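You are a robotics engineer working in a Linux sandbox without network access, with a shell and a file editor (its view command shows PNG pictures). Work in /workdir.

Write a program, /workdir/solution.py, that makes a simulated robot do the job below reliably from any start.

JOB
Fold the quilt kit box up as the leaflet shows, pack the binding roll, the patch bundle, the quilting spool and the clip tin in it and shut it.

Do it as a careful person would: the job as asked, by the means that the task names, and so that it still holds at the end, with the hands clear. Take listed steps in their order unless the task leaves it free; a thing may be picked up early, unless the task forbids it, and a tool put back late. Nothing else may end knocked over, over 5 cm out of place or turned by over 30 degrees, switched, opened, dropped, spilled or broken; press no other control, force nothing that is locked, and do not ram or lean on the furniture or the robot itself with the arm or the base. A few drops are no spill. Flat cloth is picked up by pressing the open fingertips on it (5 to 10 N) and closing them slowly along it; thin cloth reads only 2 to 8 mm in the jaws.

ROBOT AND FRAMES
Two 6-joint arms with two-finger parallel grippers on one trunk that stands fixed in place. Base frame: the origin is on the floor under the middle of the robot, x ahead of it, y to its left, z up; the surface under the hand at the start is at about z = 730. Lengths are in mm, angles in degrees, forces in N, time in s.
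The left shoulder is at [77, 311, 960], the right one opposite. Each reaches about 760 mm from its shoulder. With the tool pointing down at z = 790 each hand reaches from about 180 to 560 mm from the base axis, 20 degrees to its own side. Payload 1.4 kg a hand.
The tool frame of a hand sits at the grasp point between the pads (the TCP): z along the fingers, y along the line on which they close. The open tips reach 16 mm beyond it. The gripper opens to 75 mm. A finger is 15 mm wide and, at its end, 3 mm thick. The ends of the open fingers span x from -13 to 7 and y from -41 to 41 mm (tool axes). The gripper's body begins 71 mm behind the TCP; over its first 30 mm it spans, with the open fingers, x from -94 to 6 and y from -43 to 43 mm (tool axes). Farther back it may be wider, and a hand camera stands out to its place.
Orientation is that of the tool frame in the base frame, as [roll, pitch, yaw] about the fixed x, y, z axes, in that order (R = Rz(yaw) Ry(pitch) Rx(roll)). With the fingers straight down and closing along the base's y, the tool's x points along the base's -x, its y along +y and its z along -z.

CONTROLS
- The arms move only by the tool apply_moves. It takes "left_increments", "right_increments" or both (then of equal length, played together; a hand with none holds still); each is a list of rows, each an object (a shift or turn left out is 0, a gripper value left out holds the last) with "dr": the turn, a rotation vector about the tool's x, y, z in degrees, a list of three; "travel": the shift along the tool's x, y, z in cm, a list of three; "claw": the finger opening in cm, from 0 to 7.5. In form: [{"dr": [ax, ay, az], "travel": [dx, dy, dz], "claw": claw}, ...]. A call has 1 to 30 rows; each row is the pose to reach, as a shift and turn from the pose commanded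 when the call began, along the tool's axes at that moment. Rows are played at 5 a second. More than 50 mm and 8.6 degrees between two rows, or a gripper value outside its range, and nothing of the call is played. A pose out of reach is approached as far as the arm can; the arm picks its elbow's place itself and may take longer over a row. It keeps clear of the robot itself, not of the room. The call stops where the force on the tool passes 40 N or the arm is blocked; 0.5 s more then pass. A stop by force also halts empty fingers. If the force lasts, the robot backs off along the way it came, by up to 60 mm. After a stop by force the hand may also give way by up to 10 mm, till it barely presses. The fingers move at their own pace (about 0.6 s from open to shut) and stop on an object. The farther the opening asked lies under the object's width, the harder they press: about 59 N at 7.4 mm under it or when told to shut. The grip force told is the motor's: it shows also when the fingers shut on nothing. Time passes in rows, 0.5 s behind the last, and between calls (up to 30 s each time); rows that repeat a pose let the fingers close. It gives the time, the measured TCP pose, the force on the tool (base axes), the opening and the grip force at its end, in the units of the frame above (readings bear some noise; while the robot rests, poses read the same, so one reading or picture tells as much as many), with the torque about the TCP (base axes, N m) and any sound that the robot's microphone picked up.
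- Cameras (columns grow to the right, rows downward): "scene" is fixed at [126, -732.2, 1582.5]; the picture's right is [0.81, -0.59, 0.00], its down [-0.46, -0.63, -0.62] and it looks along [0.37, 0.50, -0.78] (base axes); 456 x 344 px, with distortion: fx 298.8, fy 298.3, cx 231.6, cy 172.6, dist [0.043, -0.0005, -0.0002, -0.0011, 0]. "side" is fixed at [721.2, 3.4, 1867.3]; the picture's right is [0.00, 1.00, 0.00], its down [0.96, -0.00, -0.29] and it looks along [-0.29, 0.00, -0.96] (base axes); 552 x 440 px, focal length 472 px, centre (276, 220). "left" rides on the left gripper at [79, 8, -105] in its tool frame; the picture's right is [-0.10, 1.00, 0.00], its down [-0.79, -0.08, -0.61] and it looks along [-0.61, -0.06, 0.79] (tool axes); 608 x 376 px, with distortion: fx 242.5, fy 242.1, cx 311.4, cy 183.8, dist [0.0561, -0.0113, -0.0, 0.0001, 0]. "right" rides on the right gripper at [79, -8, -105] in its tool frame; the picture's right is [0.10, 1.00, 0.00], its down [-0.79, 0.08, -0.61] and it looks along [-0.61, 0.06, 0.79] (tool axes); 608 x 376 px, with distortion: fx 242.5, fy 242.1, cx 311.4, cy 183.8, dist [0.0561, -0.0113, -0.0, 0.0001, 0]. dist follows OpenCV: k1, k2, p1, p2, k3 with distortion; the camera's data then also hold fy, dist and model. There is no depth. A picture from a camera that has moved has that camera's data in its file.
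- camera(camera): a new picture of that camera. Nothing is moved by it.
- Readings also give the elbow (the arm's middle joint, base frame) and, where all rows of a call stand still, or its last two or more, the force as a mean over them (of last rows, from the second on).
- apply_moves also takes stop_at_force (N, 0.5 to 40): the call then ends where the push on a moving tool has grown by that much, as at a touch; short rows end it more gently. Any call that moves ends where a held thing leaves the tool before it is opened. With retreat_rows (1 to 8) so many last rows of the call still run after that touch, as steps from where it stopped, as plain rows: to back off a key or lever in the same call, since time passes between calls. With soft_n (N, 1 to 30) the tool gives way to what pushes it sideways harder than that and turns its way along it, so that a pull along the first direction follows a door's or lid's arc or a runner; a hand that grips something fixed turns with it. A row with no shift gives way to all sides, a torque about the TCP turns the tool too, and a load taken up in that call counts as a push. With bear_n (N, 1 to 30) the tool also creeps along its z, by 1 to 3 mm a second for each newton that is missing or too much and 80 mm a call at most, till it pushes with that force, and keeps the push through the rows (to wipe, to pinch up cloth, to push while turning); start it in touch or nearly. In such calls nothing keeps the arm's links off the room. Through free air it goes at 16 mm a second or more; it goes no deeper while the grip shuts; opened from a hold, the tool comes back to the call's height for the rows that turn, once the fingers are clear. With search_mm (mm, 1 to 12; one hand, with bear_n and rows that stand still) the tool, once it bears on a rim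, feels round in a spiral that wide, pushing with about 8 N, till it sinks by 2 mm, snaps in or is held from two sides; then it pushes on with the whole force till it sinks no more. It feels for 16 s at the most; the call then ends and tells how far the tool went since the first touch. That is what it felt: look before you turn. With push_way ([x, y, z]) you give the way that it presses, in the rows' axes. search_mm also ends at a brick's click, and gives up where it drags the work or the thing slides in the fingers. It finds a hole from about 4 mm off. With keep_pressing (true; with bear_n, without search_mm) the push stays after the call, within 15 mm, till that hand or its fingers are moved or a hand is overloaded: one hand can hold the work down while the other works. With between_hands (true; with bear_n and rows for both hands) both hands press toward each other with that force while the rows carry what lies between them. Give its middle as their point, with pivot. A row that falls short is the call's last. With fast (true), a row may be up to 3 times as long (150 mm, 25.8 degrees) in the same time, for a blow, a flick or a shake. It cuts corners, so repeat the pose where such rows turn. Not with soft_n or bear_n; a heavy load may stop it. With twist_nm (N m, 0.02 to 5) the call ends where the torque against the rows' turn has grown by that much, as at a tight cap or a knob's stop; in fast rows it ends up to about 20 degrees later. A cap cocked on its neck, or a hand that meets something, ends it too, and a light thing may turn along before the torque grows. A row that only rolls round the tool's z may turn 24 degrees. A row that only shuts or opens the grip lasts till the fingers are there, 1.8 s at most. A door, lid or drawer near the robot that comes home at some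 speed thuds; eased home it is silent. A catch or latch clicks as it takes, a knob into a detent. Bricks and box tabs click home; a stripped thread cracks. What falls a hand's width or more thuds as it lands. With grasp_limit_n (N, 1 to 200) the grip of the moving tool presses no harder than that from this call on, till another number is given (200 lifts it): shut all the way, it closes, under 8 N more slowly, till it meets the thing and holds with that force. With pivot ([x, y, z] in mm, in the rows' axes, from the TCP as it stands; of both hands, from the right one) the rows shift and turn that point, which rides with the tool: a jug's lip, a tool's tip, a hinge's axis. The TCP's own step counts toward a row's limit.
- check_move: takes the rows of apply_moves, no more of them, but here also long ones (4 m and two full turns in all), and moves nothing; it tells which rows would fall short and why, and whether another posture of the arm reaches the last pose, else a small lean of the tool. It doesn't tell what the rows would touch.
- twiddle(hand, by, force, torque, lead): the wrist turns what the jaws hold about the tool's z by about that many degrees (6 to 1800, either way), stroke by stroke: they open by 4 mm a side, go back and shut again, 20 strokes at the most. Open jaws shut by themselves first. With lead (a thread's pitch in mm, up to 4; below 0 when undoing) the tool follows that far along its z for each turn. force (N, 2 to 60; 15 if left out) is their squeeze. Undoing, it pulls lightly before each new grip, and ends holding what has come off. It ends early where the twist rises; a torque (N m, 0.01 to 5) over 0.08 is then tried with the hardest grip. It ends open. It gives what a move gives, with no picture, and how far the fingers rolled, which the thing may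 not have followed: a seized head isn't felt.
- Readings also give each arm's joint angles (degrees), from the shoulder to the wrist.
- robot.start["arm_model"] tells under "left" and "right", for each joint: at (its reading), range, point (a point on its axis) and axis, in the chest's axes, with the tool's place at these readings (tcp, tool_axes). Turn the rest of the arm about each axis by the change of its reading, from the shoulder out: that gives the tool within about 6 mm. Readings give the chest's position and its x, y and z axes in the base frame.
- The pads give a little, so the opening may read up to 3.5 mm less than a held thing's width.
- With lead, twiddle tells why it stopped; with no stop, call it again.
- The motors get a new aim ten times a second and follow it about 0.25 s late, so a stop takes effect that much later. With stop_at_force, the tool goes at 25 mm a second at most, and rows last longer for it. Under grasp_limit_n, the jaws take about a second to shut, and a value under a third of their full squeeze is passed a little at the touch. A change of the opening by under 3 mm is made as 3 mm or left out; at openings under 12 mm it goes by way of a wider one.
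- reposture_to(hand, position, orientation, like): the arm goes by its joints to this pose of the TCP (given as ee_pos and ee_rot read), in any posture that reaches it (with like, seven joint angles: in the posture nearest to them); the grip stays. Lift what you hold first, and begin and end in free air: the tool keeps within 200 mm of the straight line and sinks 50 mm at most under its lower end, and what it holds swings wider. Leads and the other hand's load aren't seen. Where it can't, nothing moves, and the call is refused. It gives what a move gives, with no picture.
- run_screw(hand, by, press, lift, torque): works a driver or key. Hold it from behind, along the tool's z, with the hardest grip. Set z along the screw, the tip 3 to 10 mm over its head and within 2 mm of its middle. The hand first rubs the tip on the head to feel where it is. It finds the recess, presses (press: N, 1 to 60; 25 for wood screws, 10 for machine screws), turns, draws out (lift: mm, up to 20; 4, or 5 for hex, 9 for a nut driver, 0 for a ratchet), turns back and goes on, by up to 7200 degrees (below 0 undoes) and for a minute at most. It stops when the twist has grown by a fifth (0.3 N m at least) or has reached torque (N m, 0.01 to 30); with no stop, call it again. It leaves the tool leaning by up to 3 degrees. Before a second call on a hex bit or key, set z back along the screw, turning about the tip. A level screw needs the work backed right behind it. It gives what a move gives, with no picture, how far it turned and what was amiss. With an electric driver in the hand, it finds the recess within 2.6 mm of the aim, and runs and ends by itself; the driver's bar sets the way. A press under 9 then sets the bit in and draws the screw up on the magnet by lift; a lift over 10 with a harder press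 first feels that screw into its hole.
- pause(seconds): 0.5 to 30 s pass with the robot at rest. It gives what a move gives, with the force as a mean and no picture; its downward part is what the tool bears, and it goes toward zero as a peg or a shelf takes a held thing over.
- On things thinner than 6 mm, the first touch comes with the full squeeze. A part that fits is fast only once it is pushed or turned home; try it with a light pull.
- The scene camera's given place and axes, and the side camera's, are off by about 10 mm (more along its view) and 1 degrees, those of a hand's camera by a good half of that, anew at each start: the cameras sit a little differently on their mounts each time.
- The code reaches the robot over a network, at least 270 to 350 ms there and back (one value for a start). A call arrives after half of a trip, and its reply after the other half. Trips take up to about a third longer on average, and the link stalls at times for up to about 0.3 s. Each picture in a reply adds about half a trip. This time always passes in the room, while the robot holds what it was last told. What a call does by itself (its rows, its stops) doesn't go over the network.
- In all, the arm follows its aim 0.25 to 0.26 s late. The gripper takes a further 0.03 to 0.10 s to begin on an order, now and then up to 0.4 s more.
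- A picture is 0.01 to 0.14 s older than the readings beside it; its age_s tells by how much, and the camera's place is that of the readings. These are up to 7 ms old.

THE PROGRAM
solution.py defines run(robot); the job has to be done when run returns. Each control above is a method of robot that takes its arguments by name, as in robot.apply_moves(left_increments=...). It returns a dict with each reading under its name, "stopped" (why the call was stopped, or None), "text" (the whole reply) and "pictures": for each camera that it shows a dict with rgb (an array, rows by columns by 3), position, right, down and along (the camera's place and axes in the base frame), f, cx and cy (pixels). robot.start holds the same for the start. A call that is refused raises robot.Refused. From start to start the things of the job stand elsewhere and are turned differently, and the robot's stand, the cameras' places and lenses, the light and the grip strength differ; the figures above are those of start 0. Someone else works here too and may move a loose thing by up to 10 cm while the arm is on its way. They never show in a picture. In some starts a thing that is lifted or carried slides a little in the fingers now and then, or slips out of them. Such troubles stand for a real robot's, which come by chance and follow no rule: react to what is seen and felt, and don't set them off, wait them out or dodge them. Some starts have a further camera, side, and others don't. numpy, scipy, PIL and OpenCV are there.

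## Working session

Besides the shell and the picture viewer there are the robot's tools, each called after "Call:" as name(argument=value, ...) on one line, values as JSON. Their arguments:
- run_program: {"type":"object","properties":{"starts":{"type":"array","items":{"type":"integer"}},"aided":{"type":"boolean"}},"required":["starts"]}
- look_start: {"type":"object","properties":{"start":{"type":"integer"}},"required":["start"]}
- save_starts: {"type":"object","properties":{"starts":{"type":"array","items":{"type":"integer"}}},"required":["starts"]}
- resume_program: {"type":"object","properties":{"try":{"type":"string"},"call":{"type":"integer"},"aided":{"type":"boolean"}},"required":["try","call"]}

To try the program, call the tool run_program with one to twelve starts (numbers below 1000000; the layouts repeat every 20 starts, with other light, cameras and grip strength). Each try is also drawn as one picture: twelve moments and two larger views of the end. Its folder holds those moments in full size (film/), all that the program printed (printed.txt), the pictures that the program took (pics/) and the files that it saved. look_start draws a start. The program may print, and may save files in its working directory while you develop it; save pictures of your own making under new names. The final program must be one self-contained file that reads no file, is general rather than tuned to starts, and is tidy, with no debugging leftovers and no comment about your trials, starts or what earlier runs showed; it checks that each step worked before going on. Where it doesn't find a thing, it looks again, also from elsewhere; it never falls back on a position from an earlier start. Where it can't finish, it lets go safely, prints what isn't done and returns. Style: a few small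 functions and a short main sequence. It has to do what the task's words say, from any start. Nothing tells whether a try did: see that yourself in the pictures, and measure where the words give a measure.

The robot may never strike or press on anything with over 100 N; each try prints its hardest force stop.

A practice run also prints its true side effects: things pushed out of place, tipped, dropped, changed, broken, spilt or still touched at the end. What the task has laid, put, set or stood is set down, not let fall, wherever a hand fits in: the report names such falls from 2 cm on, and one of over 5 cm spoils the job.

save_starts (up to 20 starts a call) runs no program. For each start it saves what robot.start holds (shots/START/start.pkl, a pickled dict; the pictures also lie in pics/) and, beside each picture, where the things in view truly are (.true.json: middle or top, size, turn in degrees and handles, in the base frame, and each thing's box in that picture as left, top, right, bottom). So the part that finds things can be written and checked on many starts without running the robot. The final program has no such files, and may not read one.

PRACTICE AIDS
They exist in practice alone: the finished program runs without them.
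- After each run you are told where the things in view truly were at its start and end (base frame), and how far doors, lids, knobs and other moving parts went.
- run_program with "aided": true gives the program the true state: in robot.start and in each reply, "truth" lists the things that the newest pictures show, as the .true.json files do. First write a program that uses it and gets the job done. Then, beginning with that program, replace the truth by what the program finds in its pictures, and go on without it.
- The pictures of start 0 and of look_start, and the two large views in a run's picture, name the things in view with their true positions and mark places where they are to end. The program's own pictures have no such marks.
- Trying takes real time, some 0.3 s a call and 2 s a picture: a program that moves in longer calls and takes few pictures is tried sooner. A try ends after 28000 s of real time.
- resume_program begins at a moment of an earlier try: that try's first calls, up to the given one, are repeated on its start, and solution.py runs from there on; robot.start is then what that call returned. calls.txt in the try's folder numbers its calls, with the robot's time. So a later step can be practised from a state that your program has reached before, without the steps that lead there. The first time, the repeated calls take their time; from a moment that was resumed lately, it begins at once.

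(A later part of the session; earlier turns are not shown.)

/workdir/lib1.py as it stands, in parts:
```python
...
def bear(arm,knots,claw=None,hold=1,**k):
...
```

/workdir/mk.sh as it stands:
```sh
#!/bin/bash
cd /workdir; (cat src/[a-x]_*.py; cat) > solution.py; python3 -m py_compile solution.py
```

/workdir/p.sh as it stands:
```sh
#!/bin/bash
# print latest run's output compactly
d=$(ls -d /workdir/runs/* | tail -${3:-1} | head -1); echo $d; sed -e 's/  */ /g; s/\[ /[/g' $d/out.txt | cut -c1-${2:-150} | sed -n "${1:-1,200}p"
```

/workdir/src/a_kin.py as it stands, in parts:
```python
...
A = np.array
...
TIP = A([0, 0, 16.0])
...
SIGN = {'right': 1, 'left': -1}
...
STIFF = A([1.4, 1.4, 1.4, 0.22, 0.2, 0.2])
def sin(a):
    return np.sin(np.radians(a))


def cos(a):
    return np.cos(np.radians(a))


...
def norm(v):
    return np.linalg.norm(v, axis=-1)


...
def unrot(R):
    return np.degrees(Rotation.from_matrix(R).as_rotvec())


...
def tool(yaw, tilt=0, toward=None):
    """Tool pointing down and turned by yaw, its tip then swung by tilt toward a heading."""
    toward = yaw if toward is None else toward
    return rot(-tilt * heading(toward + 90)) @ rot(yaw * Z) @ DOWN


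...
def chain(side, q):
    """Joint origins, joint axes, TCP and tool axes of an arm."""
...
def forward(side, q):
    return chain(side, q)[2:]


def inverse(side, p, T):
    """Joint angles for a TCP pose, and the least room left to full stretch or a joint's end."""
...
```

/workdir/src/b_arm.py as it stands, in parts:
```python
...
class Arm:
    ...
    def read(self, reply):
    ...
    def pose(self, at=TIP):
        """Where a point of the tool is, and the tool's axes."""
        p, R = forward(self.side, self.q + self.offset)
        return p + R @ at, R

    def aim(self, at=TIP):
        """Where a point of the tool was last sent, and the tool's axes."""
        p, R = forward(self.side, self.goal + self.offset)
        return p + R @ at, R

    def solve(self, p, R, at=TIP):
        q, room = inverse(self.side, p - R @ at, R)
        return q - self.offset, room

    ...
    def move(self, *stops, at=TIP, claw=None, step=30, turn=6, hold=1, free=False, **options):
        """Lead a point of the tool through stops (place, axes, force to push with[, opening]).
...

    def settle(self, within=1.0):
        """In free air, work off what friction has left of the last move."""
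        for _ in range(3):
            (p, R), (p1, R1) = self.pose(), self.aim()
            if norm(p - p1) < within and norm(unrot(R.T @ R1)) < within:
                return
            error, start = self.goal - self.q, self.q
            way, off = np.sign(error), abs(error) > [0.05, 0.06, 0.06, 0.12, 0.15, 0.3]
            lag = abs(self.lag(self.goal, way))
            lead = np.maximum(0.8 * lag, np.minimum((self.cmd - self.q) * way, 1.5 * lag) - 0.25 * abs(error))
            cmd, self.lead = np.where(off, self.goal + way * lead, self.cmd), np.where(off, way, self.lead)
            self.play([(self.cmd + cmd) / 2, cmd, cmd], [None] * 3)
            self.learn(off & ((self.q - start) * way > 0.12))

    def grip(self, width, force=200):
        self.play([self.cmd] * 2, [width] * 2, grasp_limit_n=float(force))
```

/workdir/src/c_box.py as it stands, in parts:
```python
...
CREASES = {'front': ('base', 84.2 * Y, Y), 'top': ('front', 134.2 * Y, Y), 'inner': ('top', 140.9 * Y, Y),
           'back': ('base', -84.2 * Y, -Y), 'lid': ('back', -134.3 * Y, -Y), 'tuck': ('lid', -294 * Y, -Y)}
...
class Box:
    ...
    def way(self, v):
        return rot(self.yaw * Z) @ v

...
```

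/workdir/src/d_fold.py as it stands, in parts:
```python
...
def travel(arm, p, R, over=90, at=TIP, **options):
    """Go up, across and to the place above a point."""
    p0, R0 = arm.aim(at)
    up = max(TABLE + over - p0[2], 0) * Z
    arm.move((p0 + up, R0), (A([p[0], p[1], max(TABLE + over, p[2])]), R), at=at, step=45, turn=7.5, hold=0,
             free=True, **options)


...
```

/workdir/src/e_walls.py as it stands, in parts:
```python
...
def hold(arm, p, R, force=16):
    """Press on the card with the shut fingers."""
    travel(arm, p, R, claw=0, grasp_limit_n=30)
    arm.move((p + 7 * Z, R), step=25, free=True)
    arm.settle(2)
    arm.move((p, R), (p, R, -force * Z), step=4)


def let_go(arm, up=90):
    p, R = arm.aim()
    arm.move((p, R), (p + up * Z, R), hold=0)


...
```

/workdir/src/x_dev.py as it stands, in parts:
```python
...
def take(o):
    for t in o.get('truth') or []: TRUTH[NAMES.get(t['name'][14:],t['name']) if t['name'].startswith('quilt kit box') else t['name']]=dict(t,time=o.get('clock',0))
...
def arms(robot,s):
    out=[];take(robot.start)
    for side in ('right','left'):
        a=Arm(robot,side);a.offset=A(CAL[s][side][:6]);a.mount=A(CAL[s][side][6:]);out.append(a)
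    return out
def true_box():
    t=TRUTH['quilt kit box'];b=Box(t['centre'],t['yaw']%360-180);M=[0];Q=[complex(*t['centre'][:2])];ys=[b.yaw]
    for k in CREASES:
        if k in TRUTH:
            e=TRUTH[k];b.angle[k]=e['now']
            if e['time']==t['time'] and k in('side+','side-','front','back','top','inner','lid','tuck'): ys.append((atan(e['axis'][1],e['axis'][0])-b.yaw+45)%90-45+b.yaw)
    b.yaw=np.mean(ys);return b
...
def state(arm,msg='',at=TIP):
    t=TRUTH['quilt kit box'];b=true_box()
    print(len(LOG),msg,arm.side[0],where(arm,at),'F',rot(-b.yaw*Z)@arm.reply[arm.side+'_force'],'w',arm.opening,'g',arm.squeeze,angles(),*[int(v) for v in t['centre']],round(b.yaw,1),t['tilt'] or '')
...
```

Call:
resume_program(try="031_start16", call=123, aided=true)

```text
start 16: the program ran to its end; ended at 310 s after 40 calls; force stops 0; side effects: kit box inner is still touched; picture: runs/032_start16/film.png
truly, at the start (base frame, mm): quilt kit box middle [431.0, -170.0, 731.0], turned 176.0 degrees; binding roll middle [299.0, 189.0, 753.0], turned -90.0 degrees; quilt kit box inside top [431.0, -172.0, 733.0], turned 176.0 degrees; patch bundle middle [423.0, 125.0, 749.0], turned -86.0 degrees; quilting spool middle [326.0, 117.0, 755.0], turned -90.0 degrees; clip tin middle [401.0, 195.0, 747.0], turned -93.0 degrees; quilt kit box right front ear middle [321.0, -52.0, 731.0], turned to -0.0 degrees (shut 90.0, open 0.0); quilt kit box right side middle [313.0, -161.0, 731.0], turned to 0.0 degrees (shut 90.0, open 0.0); parts board middle [361.0, 157.0, 734.0], turned -90.0 degrees; quilt kit box front wall middle [439.0, -61.0, 731.0], turned to -0.0 degrees (shut 90.0, open 0.0); quilt kit box right back ear middle [305.0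, -270.0, 731.0], turned to 0.0 degrees (shut 90.0, open 0.0); quilt kit box wall top middle [441.0, -33.0, 731.0], turned to -0.0 degrees (shut 90.0, open 0.0); quilt kit box inner wall middle [444.0, -5.0, 731.0], turned to -0.0 degrees (shut 90.0, open 0.0); quilt kit box back wall middle [423.0, -279.0, 731.0], turned to -0.0 degrees (shut 90.0, open 0.0); quilt kit box right lid wing middle [307.0, -378.0, 731.0], turned to 0.0 degrees (shut 90.0, open 0.0); quilt kit box left front ear middle [558.0, -69.0, 731.0], turned to -0.0 degrees (shut 90.0, open 0.0)
truly, at the end (base frame, mm): quilt kit box middle [388.0, -170.0, 734.0], turned -178.0 degrees; binding roll middle [299.0, 189.0, 753.0], turned -90.0 degrees; quilt kit box inside top [388.0, -172.0, 735.0], turned -178.0 degrees; patch bundle middle [423.0, 125.0, 749.0], turned -86.0 degrees; quilting spool middle [326.0, 117.0, 755.0], turned -90.0 degrees; clip tin middle [401.0, 195.0, 747.0], turned -93.0 degrees; quilt kit box inner wall middle [381.0, -5.0, 731.0], turned to 6.7 degrees (shut 90.0, open 0.0); quilt kit box wall top middle [382.0, -33.0, 732.0], turned to -4.6 degrees (shut 90.0, open 0.0); quilt kit box front wall middle [383.0, -61.0, 733.0], turned to -2.1 degrees (shut 90.0, open 0.0); quilt kit box left side middle [503.0, -166.0, 746.0], turned to 28.1 degrees (shut 90.0, open 0.0); quilt kit box left front ear middle [499.0, -56.0, 745.0], turned to -1.5 degrees (shut 90.0, open 0.0); quilt kit box right front ear middle [280.0, -65.0, 757.0], turned to -0.0 degrees (shut 90.0, open 0.0); parts board middle [361.0, 157.0, 734.0], turned -90.0 degrees; quilt kit box left back ear middle [494.0, -253.0, 770.0], turned to 76.4 degrees (shut 90.0, open 0.0); quilt kit box right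 side middle [285.0, -174.0, 757.0], turned to 67.8 degrees (shut 90.0, open 0.0); quilt kit box back wall middle [392.0, -279.0, 734.0], turned to -0.4 degrees (shut 90.0, open 0.0)
truly, parts that move: quilt kit box right front ear turns from 90 (shut) to 0 (open) degrees: -0 at the start, -0 to -0 on the way, -0 at the end; quilt kit box right side turns from 90 (shut) to 0 (open) degrees: 0 at the start, 0 to 132.5 on the way, 67.8 at the end; quilt kit box front wall turns from 90 (shut) to 0 (open) degrees: -0 at the start, -3.4 to 2 on the way, -2.1 at the end; quilt kit box right back ear turns from 90 (shut) to 0 (open) degrees: 0 at the start, 0 to 0 on the way, 0 at the end; quilt kit box wall top turns from 90 (shut) to 0 (open) degrees: -0 at the start, -5.5 to 9.6 on the way, -4.6 at the end; quilt kit box inner wall turns from 90 (shut) to 0 (open) degrees: -0 at the start, -0.2 to 61.2 on the way, 6.7 at the end; quilt kit box back wall turns from 90 (shut) to 0 (open) degrees: -0 at the start, -1.8 to 0.1 on the way, -0.4 at the end; quilt kit box right lid wing turns from 90 (shut) to 0 (open) degrees: 0 at the start, 0 to 0.5 on the way, 0.5 at the end
```

```bash
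cd /workdir && ./p.sh
```

```text
/workdir/runs/032_start16
0 s r [-1.8 -64.6 88.2] F [1.3 -0.1 0.5] w 57.7 g 0.1 side-=68 side+=73 380 -173 732 0.0 
4 hold l [-1.2 169.5 -4. ] F [-3.7 1. 15.5] w 0.0 g 11.3 front=-3 top=-6 inner=8 380 -173 734 0.0 1
9 start r [135. -127.8 14.3] F [0.2 -0.2 1.5] w 0.0 g 0.0 380 -173 734 0.0 1
10 a-10 r [112.9 -127.9 13.4] F [10.1 -0.1 -2.1] w 0.0 g 0.0 380 -173 735 0.0 
11 a5 r [101.5 -128.3 12.6] F [11.1 0.4 -3. ] w 0.0 g 0.0 side+=82 back ear+=7 380 -173 734 0.0 1
12 a20 r [91.2 -127.2 13.3] F [10.1 -0.4 -2.2] w 0.0 g 0.0 side+=90 back ear+=13 380 -173 734 0.0 
13 a35 r [79.6 -123.4 14.5] F [10.1 -1.2 -2.4] w 0.0 g 0.1 side+=94 back ear+=29 380 -173 735 0.0 
14 a50 r [70.2 -114.8 16.5] F [9.6 -2.1 -3.6] w 0.0 g 0.1 back=-2 back ear+=52 380 -173 736 0.0 1
15 a65 r [65.3 -104.7 17.1] F [9.5 -2. -3.4] w 0.0 g 0.0 side+=92 back ear+=72 380 -173 736 0.0 1
16 a80 r [62.1 -94.1 19.7] F [8.5 -1.6 -2.6] w 0.0 g 0.1 back ear+=91 380 -173 736 0.0 1
17 a95 r [60.8 -93.1 20.9] F [0.3 -5.5 -3.1] w 0.0 g 0.0 front=-1 380 -173 736 0.0 1
18 a110 r [62.5 -91.4 23. ] F [-6.6 -8. 1.6] w 0.0 g 0.0 front=2 inner=6 back ear+=92 381 -172 737 0.0 3
19 a125 r [65.5 -89. 29.3] F [-8.4 -8.7 2.8] w 0.0 g 0.1 side+=86 back ear+=95 384 -171 740 1.1 4
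20 a140 r [69.8 -88. 30.5] F [-7.1 -9.6 2.5] w 0.0 g 0.0 top=-4 side+=81 back ear+=99 388 -169 741 2.2 4
21 up r [70.3 -72.8 94.3] F [0.2 -2.6 -3.4] w 0.0 g 0.0 top=-0 inner=19 side+=74 back ear+=94 387 -162 779 2.3 20
REACH right [516.8 -28.8 820. ] [30.9 76. 15. 78.7 95.2 27.2] -7.92900022717231
26 start r [134. 137. 12.8] F [-11.6 -6.5 3. ] w 0.0 g 0.1 front=-2 top=-5 inner=7 side+=15 front ear+=-4 back ear+=76 388 -170 734 2.2 
27 a-10 r [111.8 135.6 15.8] F [10.2 5.6 -1.7] w 0.0 g 0.0 side+=27 388 -170 734 2.2 
28 a5 r [95.1 132.9 8.8] F [11.5 6.6 -3. ] w 0.0 g 0.0 388 -170 734 2.2 
29 a20 r [83.4 129.4 11.7] F [8.2 4.3 -1.5] w 0.0 g 0.0 front ear+=-2 388 -170 734 2.2 
30 a35 r [71.9 122.8 12.9] F [10.4 5. -2.9] w 0.0 g 0.1 388 -170 734 2.2 
31 a50 r [61.8 113.6 13.5] F [8.7 6. -2.7] w 0.0 g 0.1 388 -170 734 2.2 
32 a65 r [55.4 103.8 14.9] F [7.7 6. -3. ] w 0.0 g 0.0 388 -170 734 2.2 
33 a80 r [52.9 91.3 17.3] F [8.8 5.3 -2.3] w 0.0 g 0.0 388 -170 734 2.2 
34 a95 r [56.2 79.1 17.9] F [8.7 5.2 -3.8] w 0.0 g 0.1 388 -170 734 2.2 
35 a110 r [61.9 67.8 20.7] F [8.6 4.5 -3.2] w 0.0 g 0.0 388 -170 734 2.2 
36 a125 r [67.5 57.3 22.3] F [3.2 2.3 -3.9] w 0.0 g 0.1 388 -170 734 2.2 
37 a140 r [78.6 48.5 24.7] F [-8.6 -3.1 1.9] w 0.0 g 0.1 388 -170 734 2.2 
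38 up r [75.9 52.3 96.4] F [-3.2 -1.1 -4. ] w 0.0 g 0.0 388 -170 734 2.2 
```

```bash
cd /workdir && grep -n "HALF" -A8 vis0.py | head -24; python3 - <<'E'
import json,glob,numpy as np
for s in range(20):
    T={}
    for f in glob.glob(f'shots/{s}/**/*.true.json',recursive=True):
        d=json.load(open(f))
        for t in (d if isinstance(d,list) else d.get('things',d.get('truth'))): T[t['name']]=t
    b=T['quilt kit box'];p=T['parts board']
    print(s,[int(v) for v in b['centre'][:2]],round(b['yaw']%360-180),[int(v) for v in p['centre'][:2]],round(p['yaw']),end=' | ')
E
```

```text
4:HALF=[(0,187.8),(33,187.8),(36,191.3),(67,191.3),(70,187.8),(87.7,187.8),(91.3,134.5),None,(96.7,139.5),(131.7,139.5),(142,120),(142.5,82),(144,80),(144,-81),(142.5,-83),(142,-120.8),(132.3,-140.3),(96.7,-140.3),None,(90,-142.5),(103,-148),(115,-159.7),(131.5,-187.7),(131.5,-272.5),(90,-288.3),None,(84.7,-296),(73.2,-337.7),(0,-337.7)]
5:def outline(half=HALF,gap=5):
6-    P=[];N=[];I=[]
7-    for k,(a,b) in enumerate(zip(half,half[1:])):
8-        if a is None or b is None: continue
9-        a=A(a);b=A(b);l=np.linalg.norm(b-a)
10-        if l<8: continue
11-        t=(b-a)/l
12-        for f in np.linspace(3,l-3,max(2,int(l/gap))):
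13-            for s in (1,-1): P.append((a+t*f)*[s,1]);N.append(A([-t[1]*s,t[0]]));I.append((k,f/l))Traceback (most recent call last):
  File "<stdin>", line 7, in <module>
KeyError: 'parts board'
```

```bash
cd /workdir && cat > truthlib.py <<'E'
import json,glob
def truth(s):
    T={}
    for f in glob.glob(f'/workdir/shots/{s}/**/*.true.json',recursive=True):
        d=json.load(open(f))
        for t in (d if isinstance(d,list) else d.get('things',d.get('truth'))): T[t['name']]=t
    return T
E
python3 - <<'E'
from truthlib import *
for s in range(20):
    T=truth(s);b=T['quilt kit box'];p=T.get('parts board',dict(centre=[0,0],yaw=0))
    print(s,[int(v) for v in b['centre'][:2]],round(b['yaw']%360-180),[int(v) for v in p['centre'][:2]],round(p['yaw']),end=' | ')
E
cat > /tmp/m.txt <<'E'
def slant(arm,points,toward,least,yaw=None):
    yaw=toward-90*SIGN[arm.side] if yaw is None else yaw
    for t in range(least,60,3):
        R=tool(yaw,t,toward)
        if min(arm.solve(p,R)[1] for p in points)>12: break
    print('slant',t,toward,yaw)
    return R
def sweep(arm,b,ear,most,toward,least,yaw=None):
    _,point,out=CREASES[ear];end,hand=out[1],np.sign(point[0])
    As=[-40]+list(range(-15,most+1,15))
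    P=[b(hand*(102-(46-max(a,0)/25)*sin(a)),end*(82+(46-max(a,0)/25)*cos(max(a,0))),13+15*np.clip(a/80,0,1)) for a in As]
    T=slant(arm,P,toward,least,yaw)
    travel(arm,P[0],T,claw=0,grasp_limit_n=30);arm.move((P[0],T),step=20,free=True);arm.settle(2);state(arm,'start')
    for a,p in list(zip(As,P))[1:]:
        arm.move((p,T,b.way([-hand*cos(a),-end*sin(a),0])*np.clip(a/60+.3,0,1.5)),hold=0)
        if a%30==0: state(arm,f'a{a}')
    arm.move((P[-4],T),(P[-4]+60*Z,T));state(arm,'up')
def main(robot):
    R,L=arms(robot,16)
    b=true_box();state(R,'s')
    R.move((b(0,-180,100),tool(0)))
    p=b(0,40,3);hold(L,p,slant(L,[p],-70,35));state(L,'hold')
    sweep(R,true_box(),'back ear+',150,90,15,-70)
    sweep(R,true_box(),'back ear-',150,90,15,-60)
    let_go(L);L.move((b(0,160,120),L.aim()[1]))
    b=true_box();p=b(0,-40,3);hold(R,p,slant(R,[p],90,30));state(R,'hold')
    sweep(L,true_box(),'front ear+',120,-55,20)
    sweep(L,true_box(),'front ear-',120,-50,20)
    let_go(R);state(R,'end')
E
./mk.sh < /tmp/m.txt
```

```text
0 [444, -227] -16 [0, 0] 0 | 1 [365, -74] 9 [324, 247] -12 | 2 [454, -306] 6 [0, 0] 0 | 3 [393, -210] -39 [0, 0] 0 | 4 [360, -199] -7 [321, 155] 45 | 5 [393, -274] -16 [0, 0] 0 | 6 [449, -127] -32 [387, 222] 160 | 7 [414, -75] 11 [0, 0] 0 | 8 [470, -60] -13 [477, 293] -42 | 9 [476, -263] 8 [446, 122] -38 | 10 [486, -195] 0 [532, 168] 142 | 11 [354, -296] 6 [323, 53] 100 | 12 [396, -286] 6 [393, 118] -142 | 13 [462, -176] 10 [445, 138] -98 | 14 [467, -165] -9 [0, 0] 0 | 15 [430, -160] -4 [0, 0] 0 | 16 [431, -170] -4 [361, 157] -90 | 17 [397, -224] -37 [0, 0] 0 | 18 [443, -172] -14 [496, 198] 5 | 19 [472, -255] 11 [0, 0] 0 | 
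```

Call:
resume_program(try="031_start16", call=123, aided=true)

```text
start 16: the program ran to its end; ended at 352 s after 71 calls; force stops 0; side effects: none; picture: runs/033_start16/film.png
truly, at the start (base frame, mm): quilt kit box middle [431.0, -170.0, 731.0], turned 176.0 degrees; binding roll middle [299.0, 189.0, 753.0], turned -90.0 degrees; quilt kit box inside top [431.0, -172.0, 733.0], turned 176.0 degrees; patch bundle middle [423.0, 125.0, 749.0], turned -86.0 degrees; quilting spool middle [326.0, 117.0, 755.0], turned -90.0 degrees; clip tin middle [401.0, 195.0, 747.0], turned -93.0 degrees; quilt kit box right front ear middle [321.0, -52.0, 731.0], turned to -0.0 degrees (shut 90.0, open 0.0); quilt kit box right side middle [313.0, -161.0, 731.0], turned to 0.0 degrees (shut 90.0, open 0.0); parts board middle [361.0, 157.0, 734.0], turned -90.0 degrees; quilt kit box front wall middle [439.0, -61.0, 731.0], turned to -0.0 degrees (shut 90.0, open 0.0); quilt kit box right back ear middle [305.0, -270.0, 731.0], turned to 0.0 degrees (shut 90.0, open 0.0); quilt kit box wall top middle [441.0, -33.0, 731.0], turned to -0.0 degrees (shut 90.0, open 0.0); quilt kit box inner wall middle [444.0, -5.0, 731.0], turned to -0.0 degrees (shut 90.0, open 0.0); quilt kit box back wall middle [423.0, -279.0, 731.0], turned to -0.0 degrees (shut 90.0, open 0.0); quilt kit box right lid wing middle [307.0, -378.0, 731.0], turned to 0.0 degrees (shut 90.0, open 0.0); quilt kit box left front ear middle [558.0, -69.0, 731.0], turned to -0.0 degrees (shut 90.0, open 0.0)
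truly, at the end (base frame, mm): quilt kit box middle [381.0, -173.0, 732.0], turned 180.0 degrees; binding roll middle [299.0, 189.0, 753.0], turned -90.0 degrees; quilt kit box inside top [381.0, -175.0, 733.0], turned 180.0 degrees; patch bundle middle [423.0, 125.0, 749.0], turned -86.0 degrees; quilting spool middle [326.0, 117.0, 755.0], turned -90.0 degrees; clip tin middle [401.0, 195.0, 747.0], turned -93.0 degrees; quilt kit box right front ear middle [301.0, -80.0, 766.0], turned to 65.4 degrees (shut 90.0, open 0.0); quilt kit box right back ear middle [301.0, -258.0, 766.0], turned to 81.5 degrees (shut 90.0, open 0.0); quilt kit box left back ear middle [460.0, -267.0, 764.0], turned to 62.8 degrees (shut 90.0, open 0.0); quilt kit box back wall middle [380.0, -283.0, 732.0], turned to -0.0 degrees (shut 90.0, open 0.0); quilt kit box front wall middle [381.0, -64.0, 732.0], turned to 0.1 degrees (shut 90.0, open 0.0); quilt kit box wall top middle [382.0, -36.0, 732.0], turned to -0.2 degrees (shut 90.0, open 0.0); quilt kit box inner wall middle [382.0, -11.0, 743.0], turned to 28.1 degrees (shut 90.0, open 0.0); quilt kit box right side middle [277.0, -173.0, 754.0], turned to 64.6 degrees (shut 90.0, open 0.0); quilt kit box left side middle [484.0, -174.0, 755.0], turned to 67.8 degrees (shut 90.0, open 0.0); quilt kit box left front ear middle [460.0, -80.0, 765.0], turned to 62.9 degrees (shut 90.0, open 0.0)
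truly, parts that move: quilt kit box right front ear turns from 90 (shut) to 0 (open) degrees: -0 at the start, -5 to 129.1 on the way, 65.4 at the end; quilt kit box right side turns from 90 (shut) to 0 (open) degrees: 0 at the start, 0 to 83.2 on the way, 64.6 at the end; quilt kit box front wall turns from 90 (shut) to 0 (open) degrees: -0 at the start, -0 to 0.1 on the way, 0.1 at the end; quilt kit box right back ear turns from 90 (shut) to 0 (open) degrees: 0 at the start, 0 to 158.1 on the way, 81.5 at the end; quilt kit box wall top turns from 90 (shut) to 0 (open) degrees: -0 at the start, -0.2 to -0 on the way, -0.2 at the end; quilt kit box inner wall turns from 90 (shut) to 0 (open) degrees: -0 at the start, -0 to 28.1 on the way, 28.1 at the end; quilt kit box back wall turns from 90 (shut) to 0 (open) degrees: -0 at the start, -0 to -0 on the way, -0 at the end; quilt kit box right lid wing turns from 90 (shut) to 0 (open) degrees: 0 at the start, 0 to 0.5 on the way, 0.5 at the end
```

```bash
cd /workdir && ./p.sh
```

```text
/workdir/runs/033_start16
0 s r [-1.8 -64.6 88.2] F [1.4 -0.1 0.5] w 57.7 g 0.1 side-=68 side+=73 380 -173 732 0.0 
slant 35 -70 20
5 hold l [-1.4 44.5 -3.3] F [-4.6 5.3 19. ] w 0.0 g 11.0 inner=28 380 -173 731 0.0 
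slant 15 90 -70
7 start r [131.3 -127.3 14.3] F [0.6 0.5 2.1] w 0.0 g 0.2 380 -173 731 0.0 
9 a0 r [103.8 -126.9 13.9] F [9.3 -1.1 -2.6] w 0.0 g 0.1 side+=76 back ear+=11 380 -173 731 0.0 
11 a30 r [79.8 -119.5 17.4] F [8.6 -2.8 -3. ] w 0.0 g 0.1 side+=84 back ear+=33 380 -173 731 0.0 
13 a60 r [65. -103. 22.9] F [6.5 -3.3 -3. ] w 0.0 g 0.1 side+=77 back ear+=69 380 -173 731 0.0 
15 a90 r [61.2 -80.1 26.6] F [7.3 -2.4 -4.1] w 0.0 g 0.1 side+=73 back ear+=107 380 -173 731 0.0 
17 a120 r [67.4 -59. 28. ] F [-6.9 0.5 1.3] w 0.0 g 0.0 side+=68 back ear+=135 380 -173 731 0.0 
19 a150 r [85.5 -46.3 29.7] F [-8.3 0. 1.6] w 0.0 g 0.1 side+=60 back ear+=158 380 -173 731 0.0 
20 up r [65.8 -71. 92.1] F [0. -0.3 -2.5] w 0.0 g 0.2 back ear+=82 380 -173 731 0.0 
slant 15 90 -60
22 start r [-131.1 -128.8 13.2] F [1.2 1.3 2.4] w 0.0 g 0.0 380 -173 731 0.0 
24 a0 r [-106.5 -127.3 12.6] F [-5.2 0.4 2.8] w 0.0 g 0.0 side-=76 back ear-=15 380 -173 731 0.0 
26 a30 r [-81.1 -119.8 18.7] F [-4.8 0.5 2.9] w 0.0 g 0.1 side-=79 back ear-=41 380 -173 731 0.0 
28 a60 r [-66.3 -101.7 24. ] F [-4.9 -1. 0.6] w 0.0 g 0.2 side-=77 back ear-=72 380 -173 731 0.0 
30 a90 r [-59. -80.2 28.8] F [4.2 -2.6 -1.7] w 0.0 g 0.1 side-=70 back ear-=103 380 -173 731 0.0 
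32 a120 r [-68. -58.5 28.6] F [5.1 -1.6 -2.7] w 0.0 g 0.0 side-=65 back ear-=133 380 -173 731 0.0 
34 a150 r [-85.1 -43.8 29. ] F [4.8 -1.7 -2.7] w 0.0 g 0.1 side-=60 back ear-=158 380 -174 731 0.0 
35 up r [-57.8 -68.4 90.6] F [-0.3 1.3 -2.9] w 0.0 g 0.0 back ear-=82 380 -174 731 0.0 
slant 30 90 0
40 hold r [1.4 -43.8 0.2] F [-0.4 -1.5 19.5] w 0.0 g 0.1 side+=63 back ear+=55 381 -174 731 0.0 
slant 20 -55 35
42 start l [130.8 127.7 12.3] F [1.2 -1.1 2.8] w 0.0 g 10.9 381 -174 731 0.0 
44 a0 l [107.4 132.5 12.6] F [10.8 -4.7 -2.9] w 0.0 g 11.1 front ear+=14 381 -174 731 0.0 
46 a30 l [84.1 120.9 19.8] F [9.7 -5.1 -2.9] w 0.0 g 10.9 front ear+=42 381 -174 731 0.0 
48 a60 l [64.3 102. 22.1] F [6.2 -2.4 -2.9] w 0.0 g 11.2 side+=67 front ear+=68 back ear+=51 381 -174 731 0.0 
50 a90 l [59.4 78.6 31.2] F [-8.1 9.1 3.1] w 0.0 g 10.8 front ear+=96 381 -174 731 0.0 
52 a120 l [70.7 58. 33.6] F [-9.6 9.2 1.5] w 0.0 g 11.1 front ear+=125 381 -174 731 0.0 
53 up l [64.8 93.4 90.8] F [-0.8 -0.4 -2.9] w 0.0 g 10.8 front ear+=63 381 -174 731 0.0 
slant 20 -50 40
! 55 left ["left hand out of reach, approached as far as the arm can: row 4 (row 4: the arm would meet the robot's body; short by 12.0 mm and 0.0 degr
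56 start l [-131.7 125.4 26.7] F [-0.1 -0.7 -0.4] w 0.0 g 11.2 381 -173 731 0.0 
58 a0 l [-132.1 130.3 15.8] F [-10.8 5.8 8.7] w 0.0 g 11.0 side-=53 front ear-=-3 381 -174 731 0.0 
60 a30 l [-91.1 124.2 23.9] F [-3.8 4.4 3.7] w 0.0 g 11.4 side-=83 front ear-=23 381 -174 731 0.0 
62 a60 l [-68.6 102.6 25.5] F [-5.1 6.3 2.2] w 0.0 g 10.9 side-=80 front ear-=62 381 -174 731 0.0 
64 a90 l [-59.9 79.6 31.5] F [-5.3 7.3 1.8] w 0.0 g 10.9 side-=74 front ear-=101 381 -174 731 0.0 
66 a120 l [-66.7 57.1 32.3] F [-4.1 7. 2.3] w 0.0 g 11.0 side-=65 front ear-=129 381 -174 731 0.0 
67 up l [-56.4 91.9 93.1] F [-1.4 0.4 -3.1] w 0.0 g 11.1 front ear-=66 381 -173 731 0.0 
68 end r [5.6 -41.3 94. ] F [-1.6 -1.8 -2.6] w 0.0 g 0.0 back ear+=63 381 -173 732 0.0 
```

```bash
cd /workdir
python3 - <<'E'
from truthlib import *
import numpy as np
N=set()
for s in range(20):
    T=truth(s);N|={k for k in T if not k.startswith('quilt kit')}
    b=T['quilt kit box'];p=T.get('parts board')
    it=[T[k]['centre'] for k in ('binding roll','patch bundle','quilting spool','clip tin') if k in T]
    if p:
        a=np.radians(p['yaw']);low=p['centre'][1]-(abs(np.sin(a))*p['size'][0]+abs(np.cos(a))*p['size'][1])/2
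    print(s,int(b['centre'][1]),'board low',int(low) if p else None,'items',len(it),np.round(np.mean(it,0)) if it else None,'min y',min([i[1] for i in it]) if it else None)
print(N)
E
cat lay.py | head -30
```

```text
0 -227 board low None items 4 [464. 191. 751.] min y 138.0
1 -74 board low 118 items 4 [325. 248. 751.] min y 193.0
2 -306 board low None items 4 [454.  67. 751.] min y 13.0
3 -210 board low None items 4 [502. 202. 751.] min y 138.0
4 -199 board low 20 items 4 [320. 156. 751.] min y 88.0
5 -274 board low None items 4 [378.  56. 751.] min y 3.0
6 -127 board low 88 items 4 [386. 221. 751.] min y 171.0
7 -75 board low None items 4 [504. 288. 751.] min y 236.0
8 -60 board low 157 items 4 [479. 294. 751.] min y 240.0
9 -263 board low -14 items 4 [448. 122. 751.] min y 69.0
10 -195 board low 31 items 4 [530. 168. 751.] min y 113.0
11 -296 board low -40 items 4 [321.  54. 751.] min y 9.0
12 -286 board low -18 items 4 [393. 116. 751.] min y 49.0
13 -176 board low 47 items 4 [446. 138. 751.] min y 98.0
14 -165 board low None items 4 [560. 234. 751.] min y 184.0
15 -160 board low None items 4 [473. 194. 751.] min y 140.0
16 -170 board low 82 items 4 [362. 156. 751.] min y 117.0
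17 -224 board low None items 4 [470. 192. 751.] min y 139.0
18 -172 board low 76 items 4 [496. 199. 751.] min y 133.0
19 -255 board low None items 4 [553. 136. 751.] min y 80.0
{'parts board', 'clip tin', 'quilting spool', 'binding roll', 'patch bundle'}
import json,glob,numpy as np,cv2
from vis0 import HALF
A=np.array
W=300;im=np.full((4*330,5*W,3),255,np.uint8)
def R(a):a=np.radians(a);return A([[np.cos(a),-np.sin(a)],[np.sin(a),np.cos(a)]])
H=A([h[:2] for h in HALF if h is not None and len(h)>=2]);O=np.r_[H,(H*[-1,1])[::-1]]
for s in range(20):
    T={}
    for f in glob.glob(f'shots/{s}/**/*.true.json',recursive=True):
        for t in json.load(open(f))['things']:T[t['name']]=t
    if s==0:print([k for k in T if not k.startswith('quilt kit box')])
    ox,oy=(s%5)*W+W//2,(s//5)*330+300
    def P(p):p=np.atleast_2d(p);return np.c_[ox-p[:,1]*.22,oy-p[:,0]*.3*.22/.3].astype(np.int32)
    b=T['quilt kit box'];yaw=b['yaw']%360-180;c=A(b['centre'][:2])
    cv2.polylines(im,[P(c+O@R(yaw).T)],True,(0,0,0))
    for k,t in T.items():
        if k.startswith('quilt kit box') or 'size' not in t:continue
        cc=A((t.get('centre') or t['top'])[:2]);q=A([[1,1],[1,-1],[-1,-1],[-1,1]])*A(t['size'][:2])/2
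        cv2.polylines(im,[P(cc+q@R(t['yaw']).T)],True,(0,0,255) if 'board' in k else (255,0,0))
    for y,col in((300,(0,160,0)),(-300,(0,160,160))):
        cv2.circle(im,tuple(P([60,y])[0].tolist()),3,col,-1)
    a=np.radians(np.arange(-90,10,5));cv2.polylines(im,[P(np.c_[60+520*np.cos(a),300+520*np.sin(a)])],False,(0,160,0))
    cv2.putText(im,str(s),(ox-140,oy-200),0,.5,(0,0,0))
    t=T.get('parts board') or dict(size=[1,1],centre=[0,999],yaw=0);q=A([[1,1],[1,-1],[-1,-1],[-1,1]])*A(t['size'][:2])/2;B=(A(t['centre'][:2])+q@R(t['yaw']).T-c)@R(yaw)
    fw=c+R(yaw)@[0,84]
    print(s,c,yaw,'board',t['centre'][:2],t['yaw'],'in box x',B[:,0].min().round(),B[:,0].max().round(),'ymin',B[:,1].min().round(),'front r',np.hypot(*(fw-[60,300])).round(),'head',(np.degrees(np.arctan2(*(fw-[60,300])[::-1]))-yaw).round(),[ (k[:7],t.get('centre')) for k,t in T.items() if 'leaf' in k])
cv2.imwrite('m.png',np.vstack([im[i*330+90:i*330+310] for i in range(4)]))
```

```bash
cd /workdir && cat > /tmp/m.txt <<'E'
import re
def main(robot):
    R,L=arms(robot,16);rng=np.random.default_rng(1);out=[]
    for arm,home,ys in ((R,[380,-250,880],(-400,0)),(L,[350,60,880],(-150,50))):
        other=L if arm is R else R
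        other.offset*=0;arm.offset*=0
        other.move((A([300,-450.*SIGN[other.side],950]),tool(0)))
        arm.move((A(home,float),tool(0)),claw=0)
        p0,R0=forward(arm.side,arm.cmd);n=0
        while n<130:
            T=tool(rng.uniform(-100,100),rng.uniform(0,45),rng.uniform(-180,180));y=rng.uniform(*ys);z=rng.uniform(733,800)
            P=[A([x,y,z]) for x in (360,300,240,180,140)]
            if min(arm.solve(p,T)[1] for p in P[:3])<6: continue
            n+=1
            rows=[{'dr':unrot(R0.T@T).tolist(),'travel':(R0.T@(p-T@TIP-p0)/10).tolist()} for p in (P[0],P[-1])]
            o=robot.check_move(**{arm.side+'_increments':rows});out.append((arm.side,T,P[0],P[-1],o['text']))
    pickle.dump(out,open('body.pkl','wb'))
E
./mk.sh < /tmp/m.txt
```

```text
(no output)
```

Call:
run_program(starts=[16], aided=true)

```text
start 16: the program ran to its end; ended at 94 s after 266 calls; force stops 0; side effects: none; picture: runs/034_start16/film.png
truly, at the start (base frame, mm): quilt kit box middle [431.0, -170.0, 731.0], turned 176.0 degrees; binding roll middle [299.0, 189.0, 753.0], turned -90.0 degrees; quilt kit box inside top [431.0, -172.0, 733.0], turned 176.0 degrees; patch bundle middle [423.0, 125.0, 749.0], turned -86.0 degrees; quilting spool middle [326.0, 117.0, 755.0], turned -90.0 degrees; clip tin middle [401.0, 195.0, 747.0], turned -93.0 degrees; quilt kit box right front ear middle [321.0, -52.0, 731.0], turned to -0.0 degrees (shut 90.0, open 0.0); quilt kit box right side middle [313.0, -161.0, 731.0], turned to 0.0 degrees (shut 90.0, open 0.0); parts board middle [361.0, 157.0, 734.0], turned -90.0 degrees; quilt kit box front wall middle [439.0, -61.0, 731.0], turned to -0.0 degrees (shut 90.0, open 0.0); quilt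 kit box right back ear middle [305.0, -270.0, 731.0], turned to 0.0 degrees (shut 90.0, open 0.0); quilt kit box wall top middle [441.0, -33.0, 731.0], turned to -0.0 degrees (shut 90.0, open 0.0); quilt kit box inner wall middle [444.0, -5.0, 731.0], turned to -0.0 degrees (shut 90.0, open 0.0); quilt kit box back wall middle [423.0, -279.0, 731.0], turned to -0.0 degrees (shut 90.0, open 0.0); quilt kit box right lid wing middle [307.0, -378.0, 731.0], turned to 0.0 degrees (shut 90.0, open 0.0); quilt kit box left front ear middle [558.0, -69.0, 731.0], turned to -0.0 degrees (shut 90.0, open 0.0)
truly, at the end (base frame, mm): quilt kit box middle [431.0, -170.0, 731.0], turned 176.0 degrees; binding roll middle [299.0, 189.0, 753.0], turned -90.0 degrees; quilt kit box inside top [431.0, -172.0, 733.0], turned 176.0 degrees; patch bundle middle [423.0, 125.0, 749.0], turned -86.0 degrees; quilting spool middle [326.0, 117.0, 755.0], turned -90.0 degrees; clip tin middle [401.0, 195.0, 747.0], turned -93.0 degrees; parts board middle [361.0, 157.0, 734.0], turned -90.0 degrees; quilt kit box inner wall middle [444.0, -5.0, 731.0], turned to -0.0 degrees (shut 90.0, open 0.0); quilt kit box right front ear middle [321.0, -52.0, 731.0], turned to -0.0 degrees (shut 90.0, open 0.0); quilt kit box wall top middle [441.0, -33.0, 731.0], turned to -0.0 degrees (shut 90.0, open 0.0); quilt kit box front wall middle [439.0, -61.0, 731.0], turned to -0.0 degrees (shut 90.0, open 0.0); quilt kit box right lid wing middle [307.0, -378.0, 731.0], turned to 0.0 degrees (shut 90.0, open 0.0); quilt kit box lid flap middle [408.0, -482.0, 731.0], turned to 0.0 degrees (shut 90.0, open 0.0); quilt kit box lid middle [416.0, -383.0, 731.0], turned to 0.0 degrees (shut 90.0, open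 0.0); quilt kit box right side middle [313.0, -161.0, 731.0], turned to 0.0 degrees (shut 90.0, open 0.0); quilt kit box left front ear middle [558.0, -69.0, 731.0], turned to -0.0 degrees (shut 90.0, open 0.0)
truly, parts that move: quilt kit box right front ear turns from 90 (shut) to 0 (open) degrees: -0 at the start, -0 to -0 on the way, -0 at the end; quilt kit box right side turns from 90 (shut) to 0 (open) degrees: 0 at the start, 0 to 0 on the way, 0 at the end; quilt kit box front wall turns from 90 (shut) to 0 (open) degrees: -0 at the start, -0 to -0 on the way, -0 at the end; quilt kit box right back ear turns from 90 (shut) to 0 (open) degrees: 0 at the start, 0 to 0 on the way, 0 at the end; quilt kit box wall top turns from 90 (shut) to 0 (open) degrees: -0 at the start, -0 to -0 on the way, -0 at the end; quilt kit box inner wall turns from 90 (shut) to 0 (open) degrees: -0 at the start, -0 to -0 on the way, -0 at the end; quilt kit box back wall turns from 90 (shut) to 0 (open) degrees: -0 at the start, -0 to -0 on the way, -0 at the end; quilt kit box right lid wing turns from 90 (shut) to 0 (open) degrees: 0 at the start, 0 to 0 on the way, 0 at the end
```

```bash
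cd /workdir && python3 - <<'E'
import pickle,glob
o=pickle.load(open(sorted(glob.glob('runs/*/body.pkl'))[-1],'rb'))
for r in o[:5]+o[-3:]: print(r[4][:260].replace('\n',' | '))
E
```

```text
right hand would fall short: row 2 (row 2: the arm would meet the robot's body; short by 180.0 mm and 0.0 degrees; no clear posture reaches the last pose from here)
right hand would fall short: row 2 (row 2: the arm would meet the robot's body; short by 71.0 mm and 0.0 degrees; no clear posture reaches the last pose from here)
right hand would fall short: row 2 (row 2: the arm would meet the robot's body; short by 76.0 mm and 0.0 degrees; no clear posture reaches the last pose from here)
right hand would fall short: row 2 (row 2: the arm would meet the robot's body; short by 59.0 mm and 0.0 degrees; no clear posture reaches the last pose from here)
right hand would fall short: row 2 (row 2: the arm would meet the robot's body; short by 56.0 mm and 0.0 degrees; no clear posture reaches the last pose from here)
left hand would fall short: row 2 (row 2: the arm would meet the robot's body; short by 78.0 mm and 0.0 degrees; no clear posture reaches the last pose from here)
left hand would fall short: row 2 (row 2: the arm would meet the robot's body; short by 32.0 mm and 0.0 degrees; no clear posture reaches the last pose from here)
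left hand would fall short: row 2 (row 2: the arm would meet the robot's body; short by 30.0 mm and 0.0 degrees; no clear posture reaches the last pose from here)
```

```bash
cd /workdir && cat > bodyfit.py <<'E'
import pickle,glob,re,sys
exec(open('src/a_kin.py').read())
o=pickle.load(open(sorted(glob.glob('runs/*/body.pkl'))[-1],'rb'))
D=[]
for side,T,p0,p1,t in o:
    m=re.search(r"row 2: the arm would meet the robot's body; short by ([\d.]+)",t)
    if 'row 1' in t: continue
    if m: D.append((side,T,p1+X*float(m[1]),1))
    elif 'short' not in t: D.append((side,T,p1,0))
print(len(D),sum(d[3] for d in D))
def clear(v,side,T,p):
    edge,z0,z1=v[:3];tcp=p-T@TIP;c=[]
    for q in v[3:].reshape(-1,4):
        w=tcp+T@(q[:3]*[1,-SIGN[side],1])
        c.append(np.hypot(max(w[0]-edge,0),max(z0-w[2],w[2]-z1,0))-q[3])
    return min(c)
def res(v): return np.r_[[(clear(v,*d[:3]) if d[3] else min(0,clear(v,*d[:3]))) for d in D],0.02*(v-v0)]
v0=A([150,780,830, 79,8,-105,45, -44,0,-100,60, -44,0,-166,45, 0,0,0,20.])
r=least_squares(res,v0,loss='soft_l1',f_scale=3);print(np.round(r.x));e=res(r.x)[:len(D)];print(np.round(np.percentile(e,[0,5,25,50,75,95,100])))
for i in np.argsort(-abs(e))[:8]: print(D[i][0],np.round(D[i][2]),np.round(D[i][1][:,0],1),np.round(D[i][1][:,2],1),round(e[i]))
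E
python3 bodyfit.py
```

```text
258 257
[ 147.  805.  849.   87.    8. -121.   33.   -3.  -26.  -67.   30.  -48.
    0.  -90.   61.  -13.    6.  -27.   43.]
[-12.  -5.  -2.   0.   1.   6.  24.]
right [ 208. -272.  779.] [-0.9  0.4  0.1] [ 0.1  0.2 -1. ] 24
right [ 196. -313.  761.] [-0.9  0.4  0. ] [-0. -0. -1.] 16
right [ 211. -398.  767.] [-0.3  0.9  0.3] [ 0.3  0.4 -0.9] -12
right [171. -31. 796.] [-0.9 -0.3  0.3] [-0.4  0.5 -0.8] 11
right [ 188. -267.  756.] [-0.4  0.7  0.6] [-0.2  0.6 -0.8] 11
right [ 171. -183.  775.] [-0.2  1.  -0.2] [-0.3 -0.2 -0.9] -10
right [ 201. -347.  767.] [-0.1  0.9 -0.4] [-0.1 -0.4 -0.9] 10
right [ 194. -348.  755.] [-0.8  0.5  0.2] [ 0.1  0.5 -0.9] 10
```

```bash
cd /workdir && cat >> bodyfit.py <<'E'
V=r.x
def minx(side,T,y,z): return next(x for x in range(150,400,2) if clear(V,side,T,A([x,y,z]))>5)
if __name__=='__main__':
  for y in (-40,-120):
    for toward in (-50,-70,-90,-110):
        print(y,toward,[(t,yaw,minx('left',tool(yaw,t,toward),y,743),int(min(inverse('left',p-tool(yaw,t,toward)@TIP,tool(yaw,t,toward))[1] for p in (A([250,y,743]),A([310,y-70,758]))))) for t in (10,20,30) for yaw in (0,25,45)])
  for toward in (90,130):
    print([(t,yaw,minx('right',tool(yaw,t,toward),-300,743)) for t in (0,15,25) for yaw in (0,-30,-60,-90)])
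E
python3 bodyfit.py | tail -10
```

```text
-40 -50 [(10, 0, 282, 46), (10, 25, 274, 38), (10, 45, 254, 18), (20, 0, 300, 53), (20, 25, 294, 38), (20, 45, 274, 18), (30, 0, 312, 42), (30, 25, 310, 37), (30, 45, 294, 17)]
-40 -70 [(10, 0, 272, 45), (10, 25, 262, 39), (10, 45, 238, 19), (20, 0, 286, 54), (20, 25, 276, 40), (20, 45, 248, 20), (30, 0, 294, 43), (30, 25, 288, 40), (30, 45, 264, 20)]
-40 -90 [(10, 0, 260, 42), (10, 25, 244, 40), (10, 45, 186, 21), (20, 0, 266, 58), (20, 25, 248, 42), (20, 45, 184, 22), (30, 0, 272, 50), (30, 25, 256, 42), (30, 45, 180, 22)]
-40 -110 [(10, 0, 244, 37), (10, 25, 180, 41), (10, 45, 184, 22), (20, 0, 240, 48), (20, 25, 176, 44), (20, 45, 180, 24), (30, 0, 240, 58), (30, 25, 170, 45), (30, 45, 174, 25)]
-120 -50 [(10, 0, 282, 6), (10, 25, 274, 24), (10, 45, 254, 12), (20, 0, 300, 50), (20, 25, 294, 31), (20, 45, 274, 11), (30, 0, 312, 56), (30, 25, 310, 31), (30, 45, 294, 11)]
-120 -70 [(10, 0, 272, 5), (10, 25, 262, 23), (10, 45, 238, 13), (20, 0, 286, 49), (20, 25, 276, 33), (20, 45, 248, 13), (30, 0, 294, 57), (30, 25, 288, 33), (30, 45, 264, 13)]
-120 -90 [(10, 0, 260, 0), (10, 25, 244, 17), (10, 45, 186, 14), (20, 0, 266, 36), (20, 25, 248, 35), (20, 45, 184, 15), (30, 0, 272, 59), (30, 25, 256, 35), (30, 45, 180, 15)]
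-120 -110 [(10, 0, 244, -10), (10, 25, 180, 7), (10, 45, 184, 15), (20, 0, 240, 14), (20, 25, 176, 31), (20, 45, 180, 17), (30, 0, 240, 37), (30, 25, 170, 38), (30, 45, 174, 18)]
[(0, 0, 256), (0, -30, 248), (0, -60, 218), (0, -90, 214), (15, 0, 264), (15, -30, 236), (15, -60, 190), (15, -90, 214), (25, 0, 270), (25, -30, 242), (25, -60, 190), (25, -90, 214)]
[(0, 0, 256), (0, -30, 248), (0, -60, 218), (0, -90, 214), (15, 0, 170), (15, -30, 176), (15, -60, 182), (15, -90, 198), (25, 0, 164), (25, -30, 168), (25, -60, 176), (25, -90, 188)]
```

```bash
cd /workdir
python3 - <<'E'
s=open('src/b_arm.py').read()
s=s.replace('''    def settle(self''','''    def bear(self, p, R, *opening, at=TIP, most=12, more=0, **options):
        """Go to a stop against a load, and take what the tool falls short by as a change of that load."""
        done = self.move((p, R, self.push + more, *opening), at=at, **options)
        here = self.pose(at(self.opening) if callable(at) else at)[0]
        points, axes = chain(self.side, self.q + self.offset)[:2]
        J = np.cross(axes, here - points)
        push = self.push + 0.7 * np.linalg.solve(np.radians(J.T) @ (J / STIFF[:, None]) / 1000 + 0.3 * np.eye(3), p - here)
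        self.push = push * min(1, most / max(norm(push), 1))
        return done

    def settle(self''')
open('src/b_arm.py','w').write(s)
E
tail -1 runs/033_start16/calls.txt
cat > /tmp/m.txt <<'E'
def shot(arm,*cams):
    for c in cams: take(arm.robot.camera(camera=c))
def main(robot):
    R,L=arms(robot,16)
    b=true_box();state(R,'s')
    p=b(-10,-30,3);hold(R,p,tool(0,12,90));state(R,'hold')
    b=true_box();at=lambda w:TIP+w/2*Y
    T=lambda t:tool(b.yaw,t,b.yaw-90)
    travel(L,b(-15,205,6),T(48),70,claw=0,grasp_limit_n=200);L.move((b(-15,205,6),T(48)),free=True);L.settle();state(L,'start')
    for y,z,t,w in [(165,8,48,0),(128,10,48,0),(113,27,48,0),(98,38,48,0),(88,42,48,0),(88,42,48,0),(88,43,48,20),(88,43,46,44),(88,42,33,47),(88,40,20,47),(88,30,14,43),(88,22,8,36),(88,14,3,26),(88,9,0,16)]:
        L.bear(b(-15,y,z),T(t),w,at=at,step=12);state(L,f'{y,z,t,w} {L.push}',at(L.opening))
        if w in(44,47,43): shot(L,'scene')
    L.grip(0);state(L,'clamp',at(L.opening));shot(L,'scene','side')
E
./mk.sh < /tmp/m.txt
```

```text
194 352.2 s apply_moves
```

Call:
resume_program(try="033_start16", call=194, aided=true)

```text
start 16: the program ran to its end; ended at 394 s after 31 calls; force stops 0; side effects: kit box is still touched; kit box inner is still touched; picture: runs/035_start16/film.png
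truly, at the start (base frame, mm): quilt kit box middle [431.0, -170.0, 731.0], turned 176.0 degrees; binding roll middle [299.0, 189.0, 753.0], turned -90.0 degrees; quilt kit box inside top [431.0, -172.0, 733.0], turned 176.0 degrees; patch bundle middle [423.0, 125.0, 749.0], turned -86.0 degrees; quilting spool middle [326.0, 117.0, 755.0], turned -90.0 degrees; clip tin middle [401.0, 195.0, 747.0], turned -93.0 degrees; quilt kit box right front ear middle [321.0, -52.0, 731.0], turned to -0.0 degrees (shut 90.0, open 0.0); quilt kit box right side middle [313.0, -161.0, 731.0], turned to 0.0 degrees (shut 90.0, open 0.0); parts board middle [361.0, 157.0, 734.0], turned -90.0 degrees; quilt kit box front wall middle [439.0, -61.0, 731.0], turned to -0.0 degrees (shut 90.0, open 0.0); quilt kit box right back ear middle [305.0, -270.0, 731.0], turned to 0.0 degrees (shut 90.0, open 0.0); quilt kit box wall top middle [441.0, -33.0, 731.0], turned to -0.0 degrees (shut 90.0, open 0.0); quilt kit box inner wall middle [444.0, -5.0, 731.0], turned to -0.0 degrees (shut 90.0, open 0.0); quilt kit box back wall middle [423.0, -279.0, 731.0], turned to -0.0 degrees (shut 90.0, open 0.0); quilt kit box right lid wing middle [307.0, -378.0, 731.0], turned to 0.0 degrees (shut 90.0, open 0.0); quilt kit box left front ear middle [558.0, -69.0, 731.0], turned to -0.0 degrees (shut 90.0, open 0.0)
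truly, at the end (base frame, mm): quilt kit box middle [380.0, -188.0, 731.0], turned -180.0 degrees; binding roll middle [299.0, 189.0, 753.0], turned -90.0 degrees; quilt kit box inside top [380.0, -189.0, 733.0], turned -180.0 degrees; patch bundle middle [423.0, 125.0, 749.0], turned -86.0 degrees; quilting spool middle [326.0, 117.0, 755.0], turned -90.0 degrees; clip tin middle [401.0, 195.0, 747.0], turned -93.0 degrees; quilt kit box wall top middle [380.0, -113.0, 784.0], turned to 14.5 degrees (shut 90.0, open 0.0); quilt kit box inner wall middle [380.0, -139.0, 791.0], turned to 56.6 degrees (shut 90.0, open 0.0); quilt kit box front wall middle [380.0, -108.0, 756.0], turned to 99.3 degrees (shut 90.0, open 0.0); quilt kit box back wall middle [381.0, -297.0, 731.0], turned to 0.0 degrees (shut 90.0, open 0.0); quilt kit box right front ear middle [300.0, -124.0, 763.0], turned to 125.5 degrees (shut 90.0, open 0.0); quilt kit box right back ear middle [305.0, -273.0, 764.0], turned to 81.3 degrees (shut 90.0, open 0.0); quilt kit box left front ear middle [460.0, -123.0, 763.0], turned to 125.6 degrees (shut 90.0, open 0.0); quilt kit box right side middle [278.0, -188.0, 755.0], turned to 69.9 degrees (shut 90.0, open 0.0); quilt kit box left back ear middle [460.0, -280.0, 764.0], turned to 63.1 degrees (shut 90.0, open 0.0); quilt kit box left side middle [483.0, -187.0, 755.0], turned to 69.8 degrees (shut 90.0, open 0.0)
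truly, parts that move: quilt kit box right front ear turns from 90 (shut) to 0 (open) degrees: -0 at the start, -5 to 129.1 on the way, 125.5 at the end; quilt kit box right side turns from 90 (shut) to 0 (open) degrees: 0 at the start, 0 to 83.2 on the way, 69.9 at the end; quilt kit box front wall turns from 90 (shut) to 0 (open) degrees: -0 at the start, -0 to 99.5 on the way, 99.3 at the end; quilt kit box right back ear turns from 90 (shut) to 0 (open) degrees: 0 at the start, 0 to 158.1 on the way, 81.3 at the end; quilt kit box wall top turns from 90 (shut) to 0 (open) degrees: -0 at the start, -0.2 to 14.5 on the way, 14.5 at the end; quilt kit box inner wall turns from 90 (shut) to 0 (open) degrees: -0 at the start, -0 to 56.7 on the way, 56.6 at the end; quilt kit box back wall turns from 90 (shut) to 0 (open) degrees: -0 at the start, -0 to -0 on the way, 0 at the end; quilt kit box right lid wing turns from 90 (shut) to 0 (open) degrees: 0 at the start, 0 to 0.5 on the way, 0.5 at the end
```

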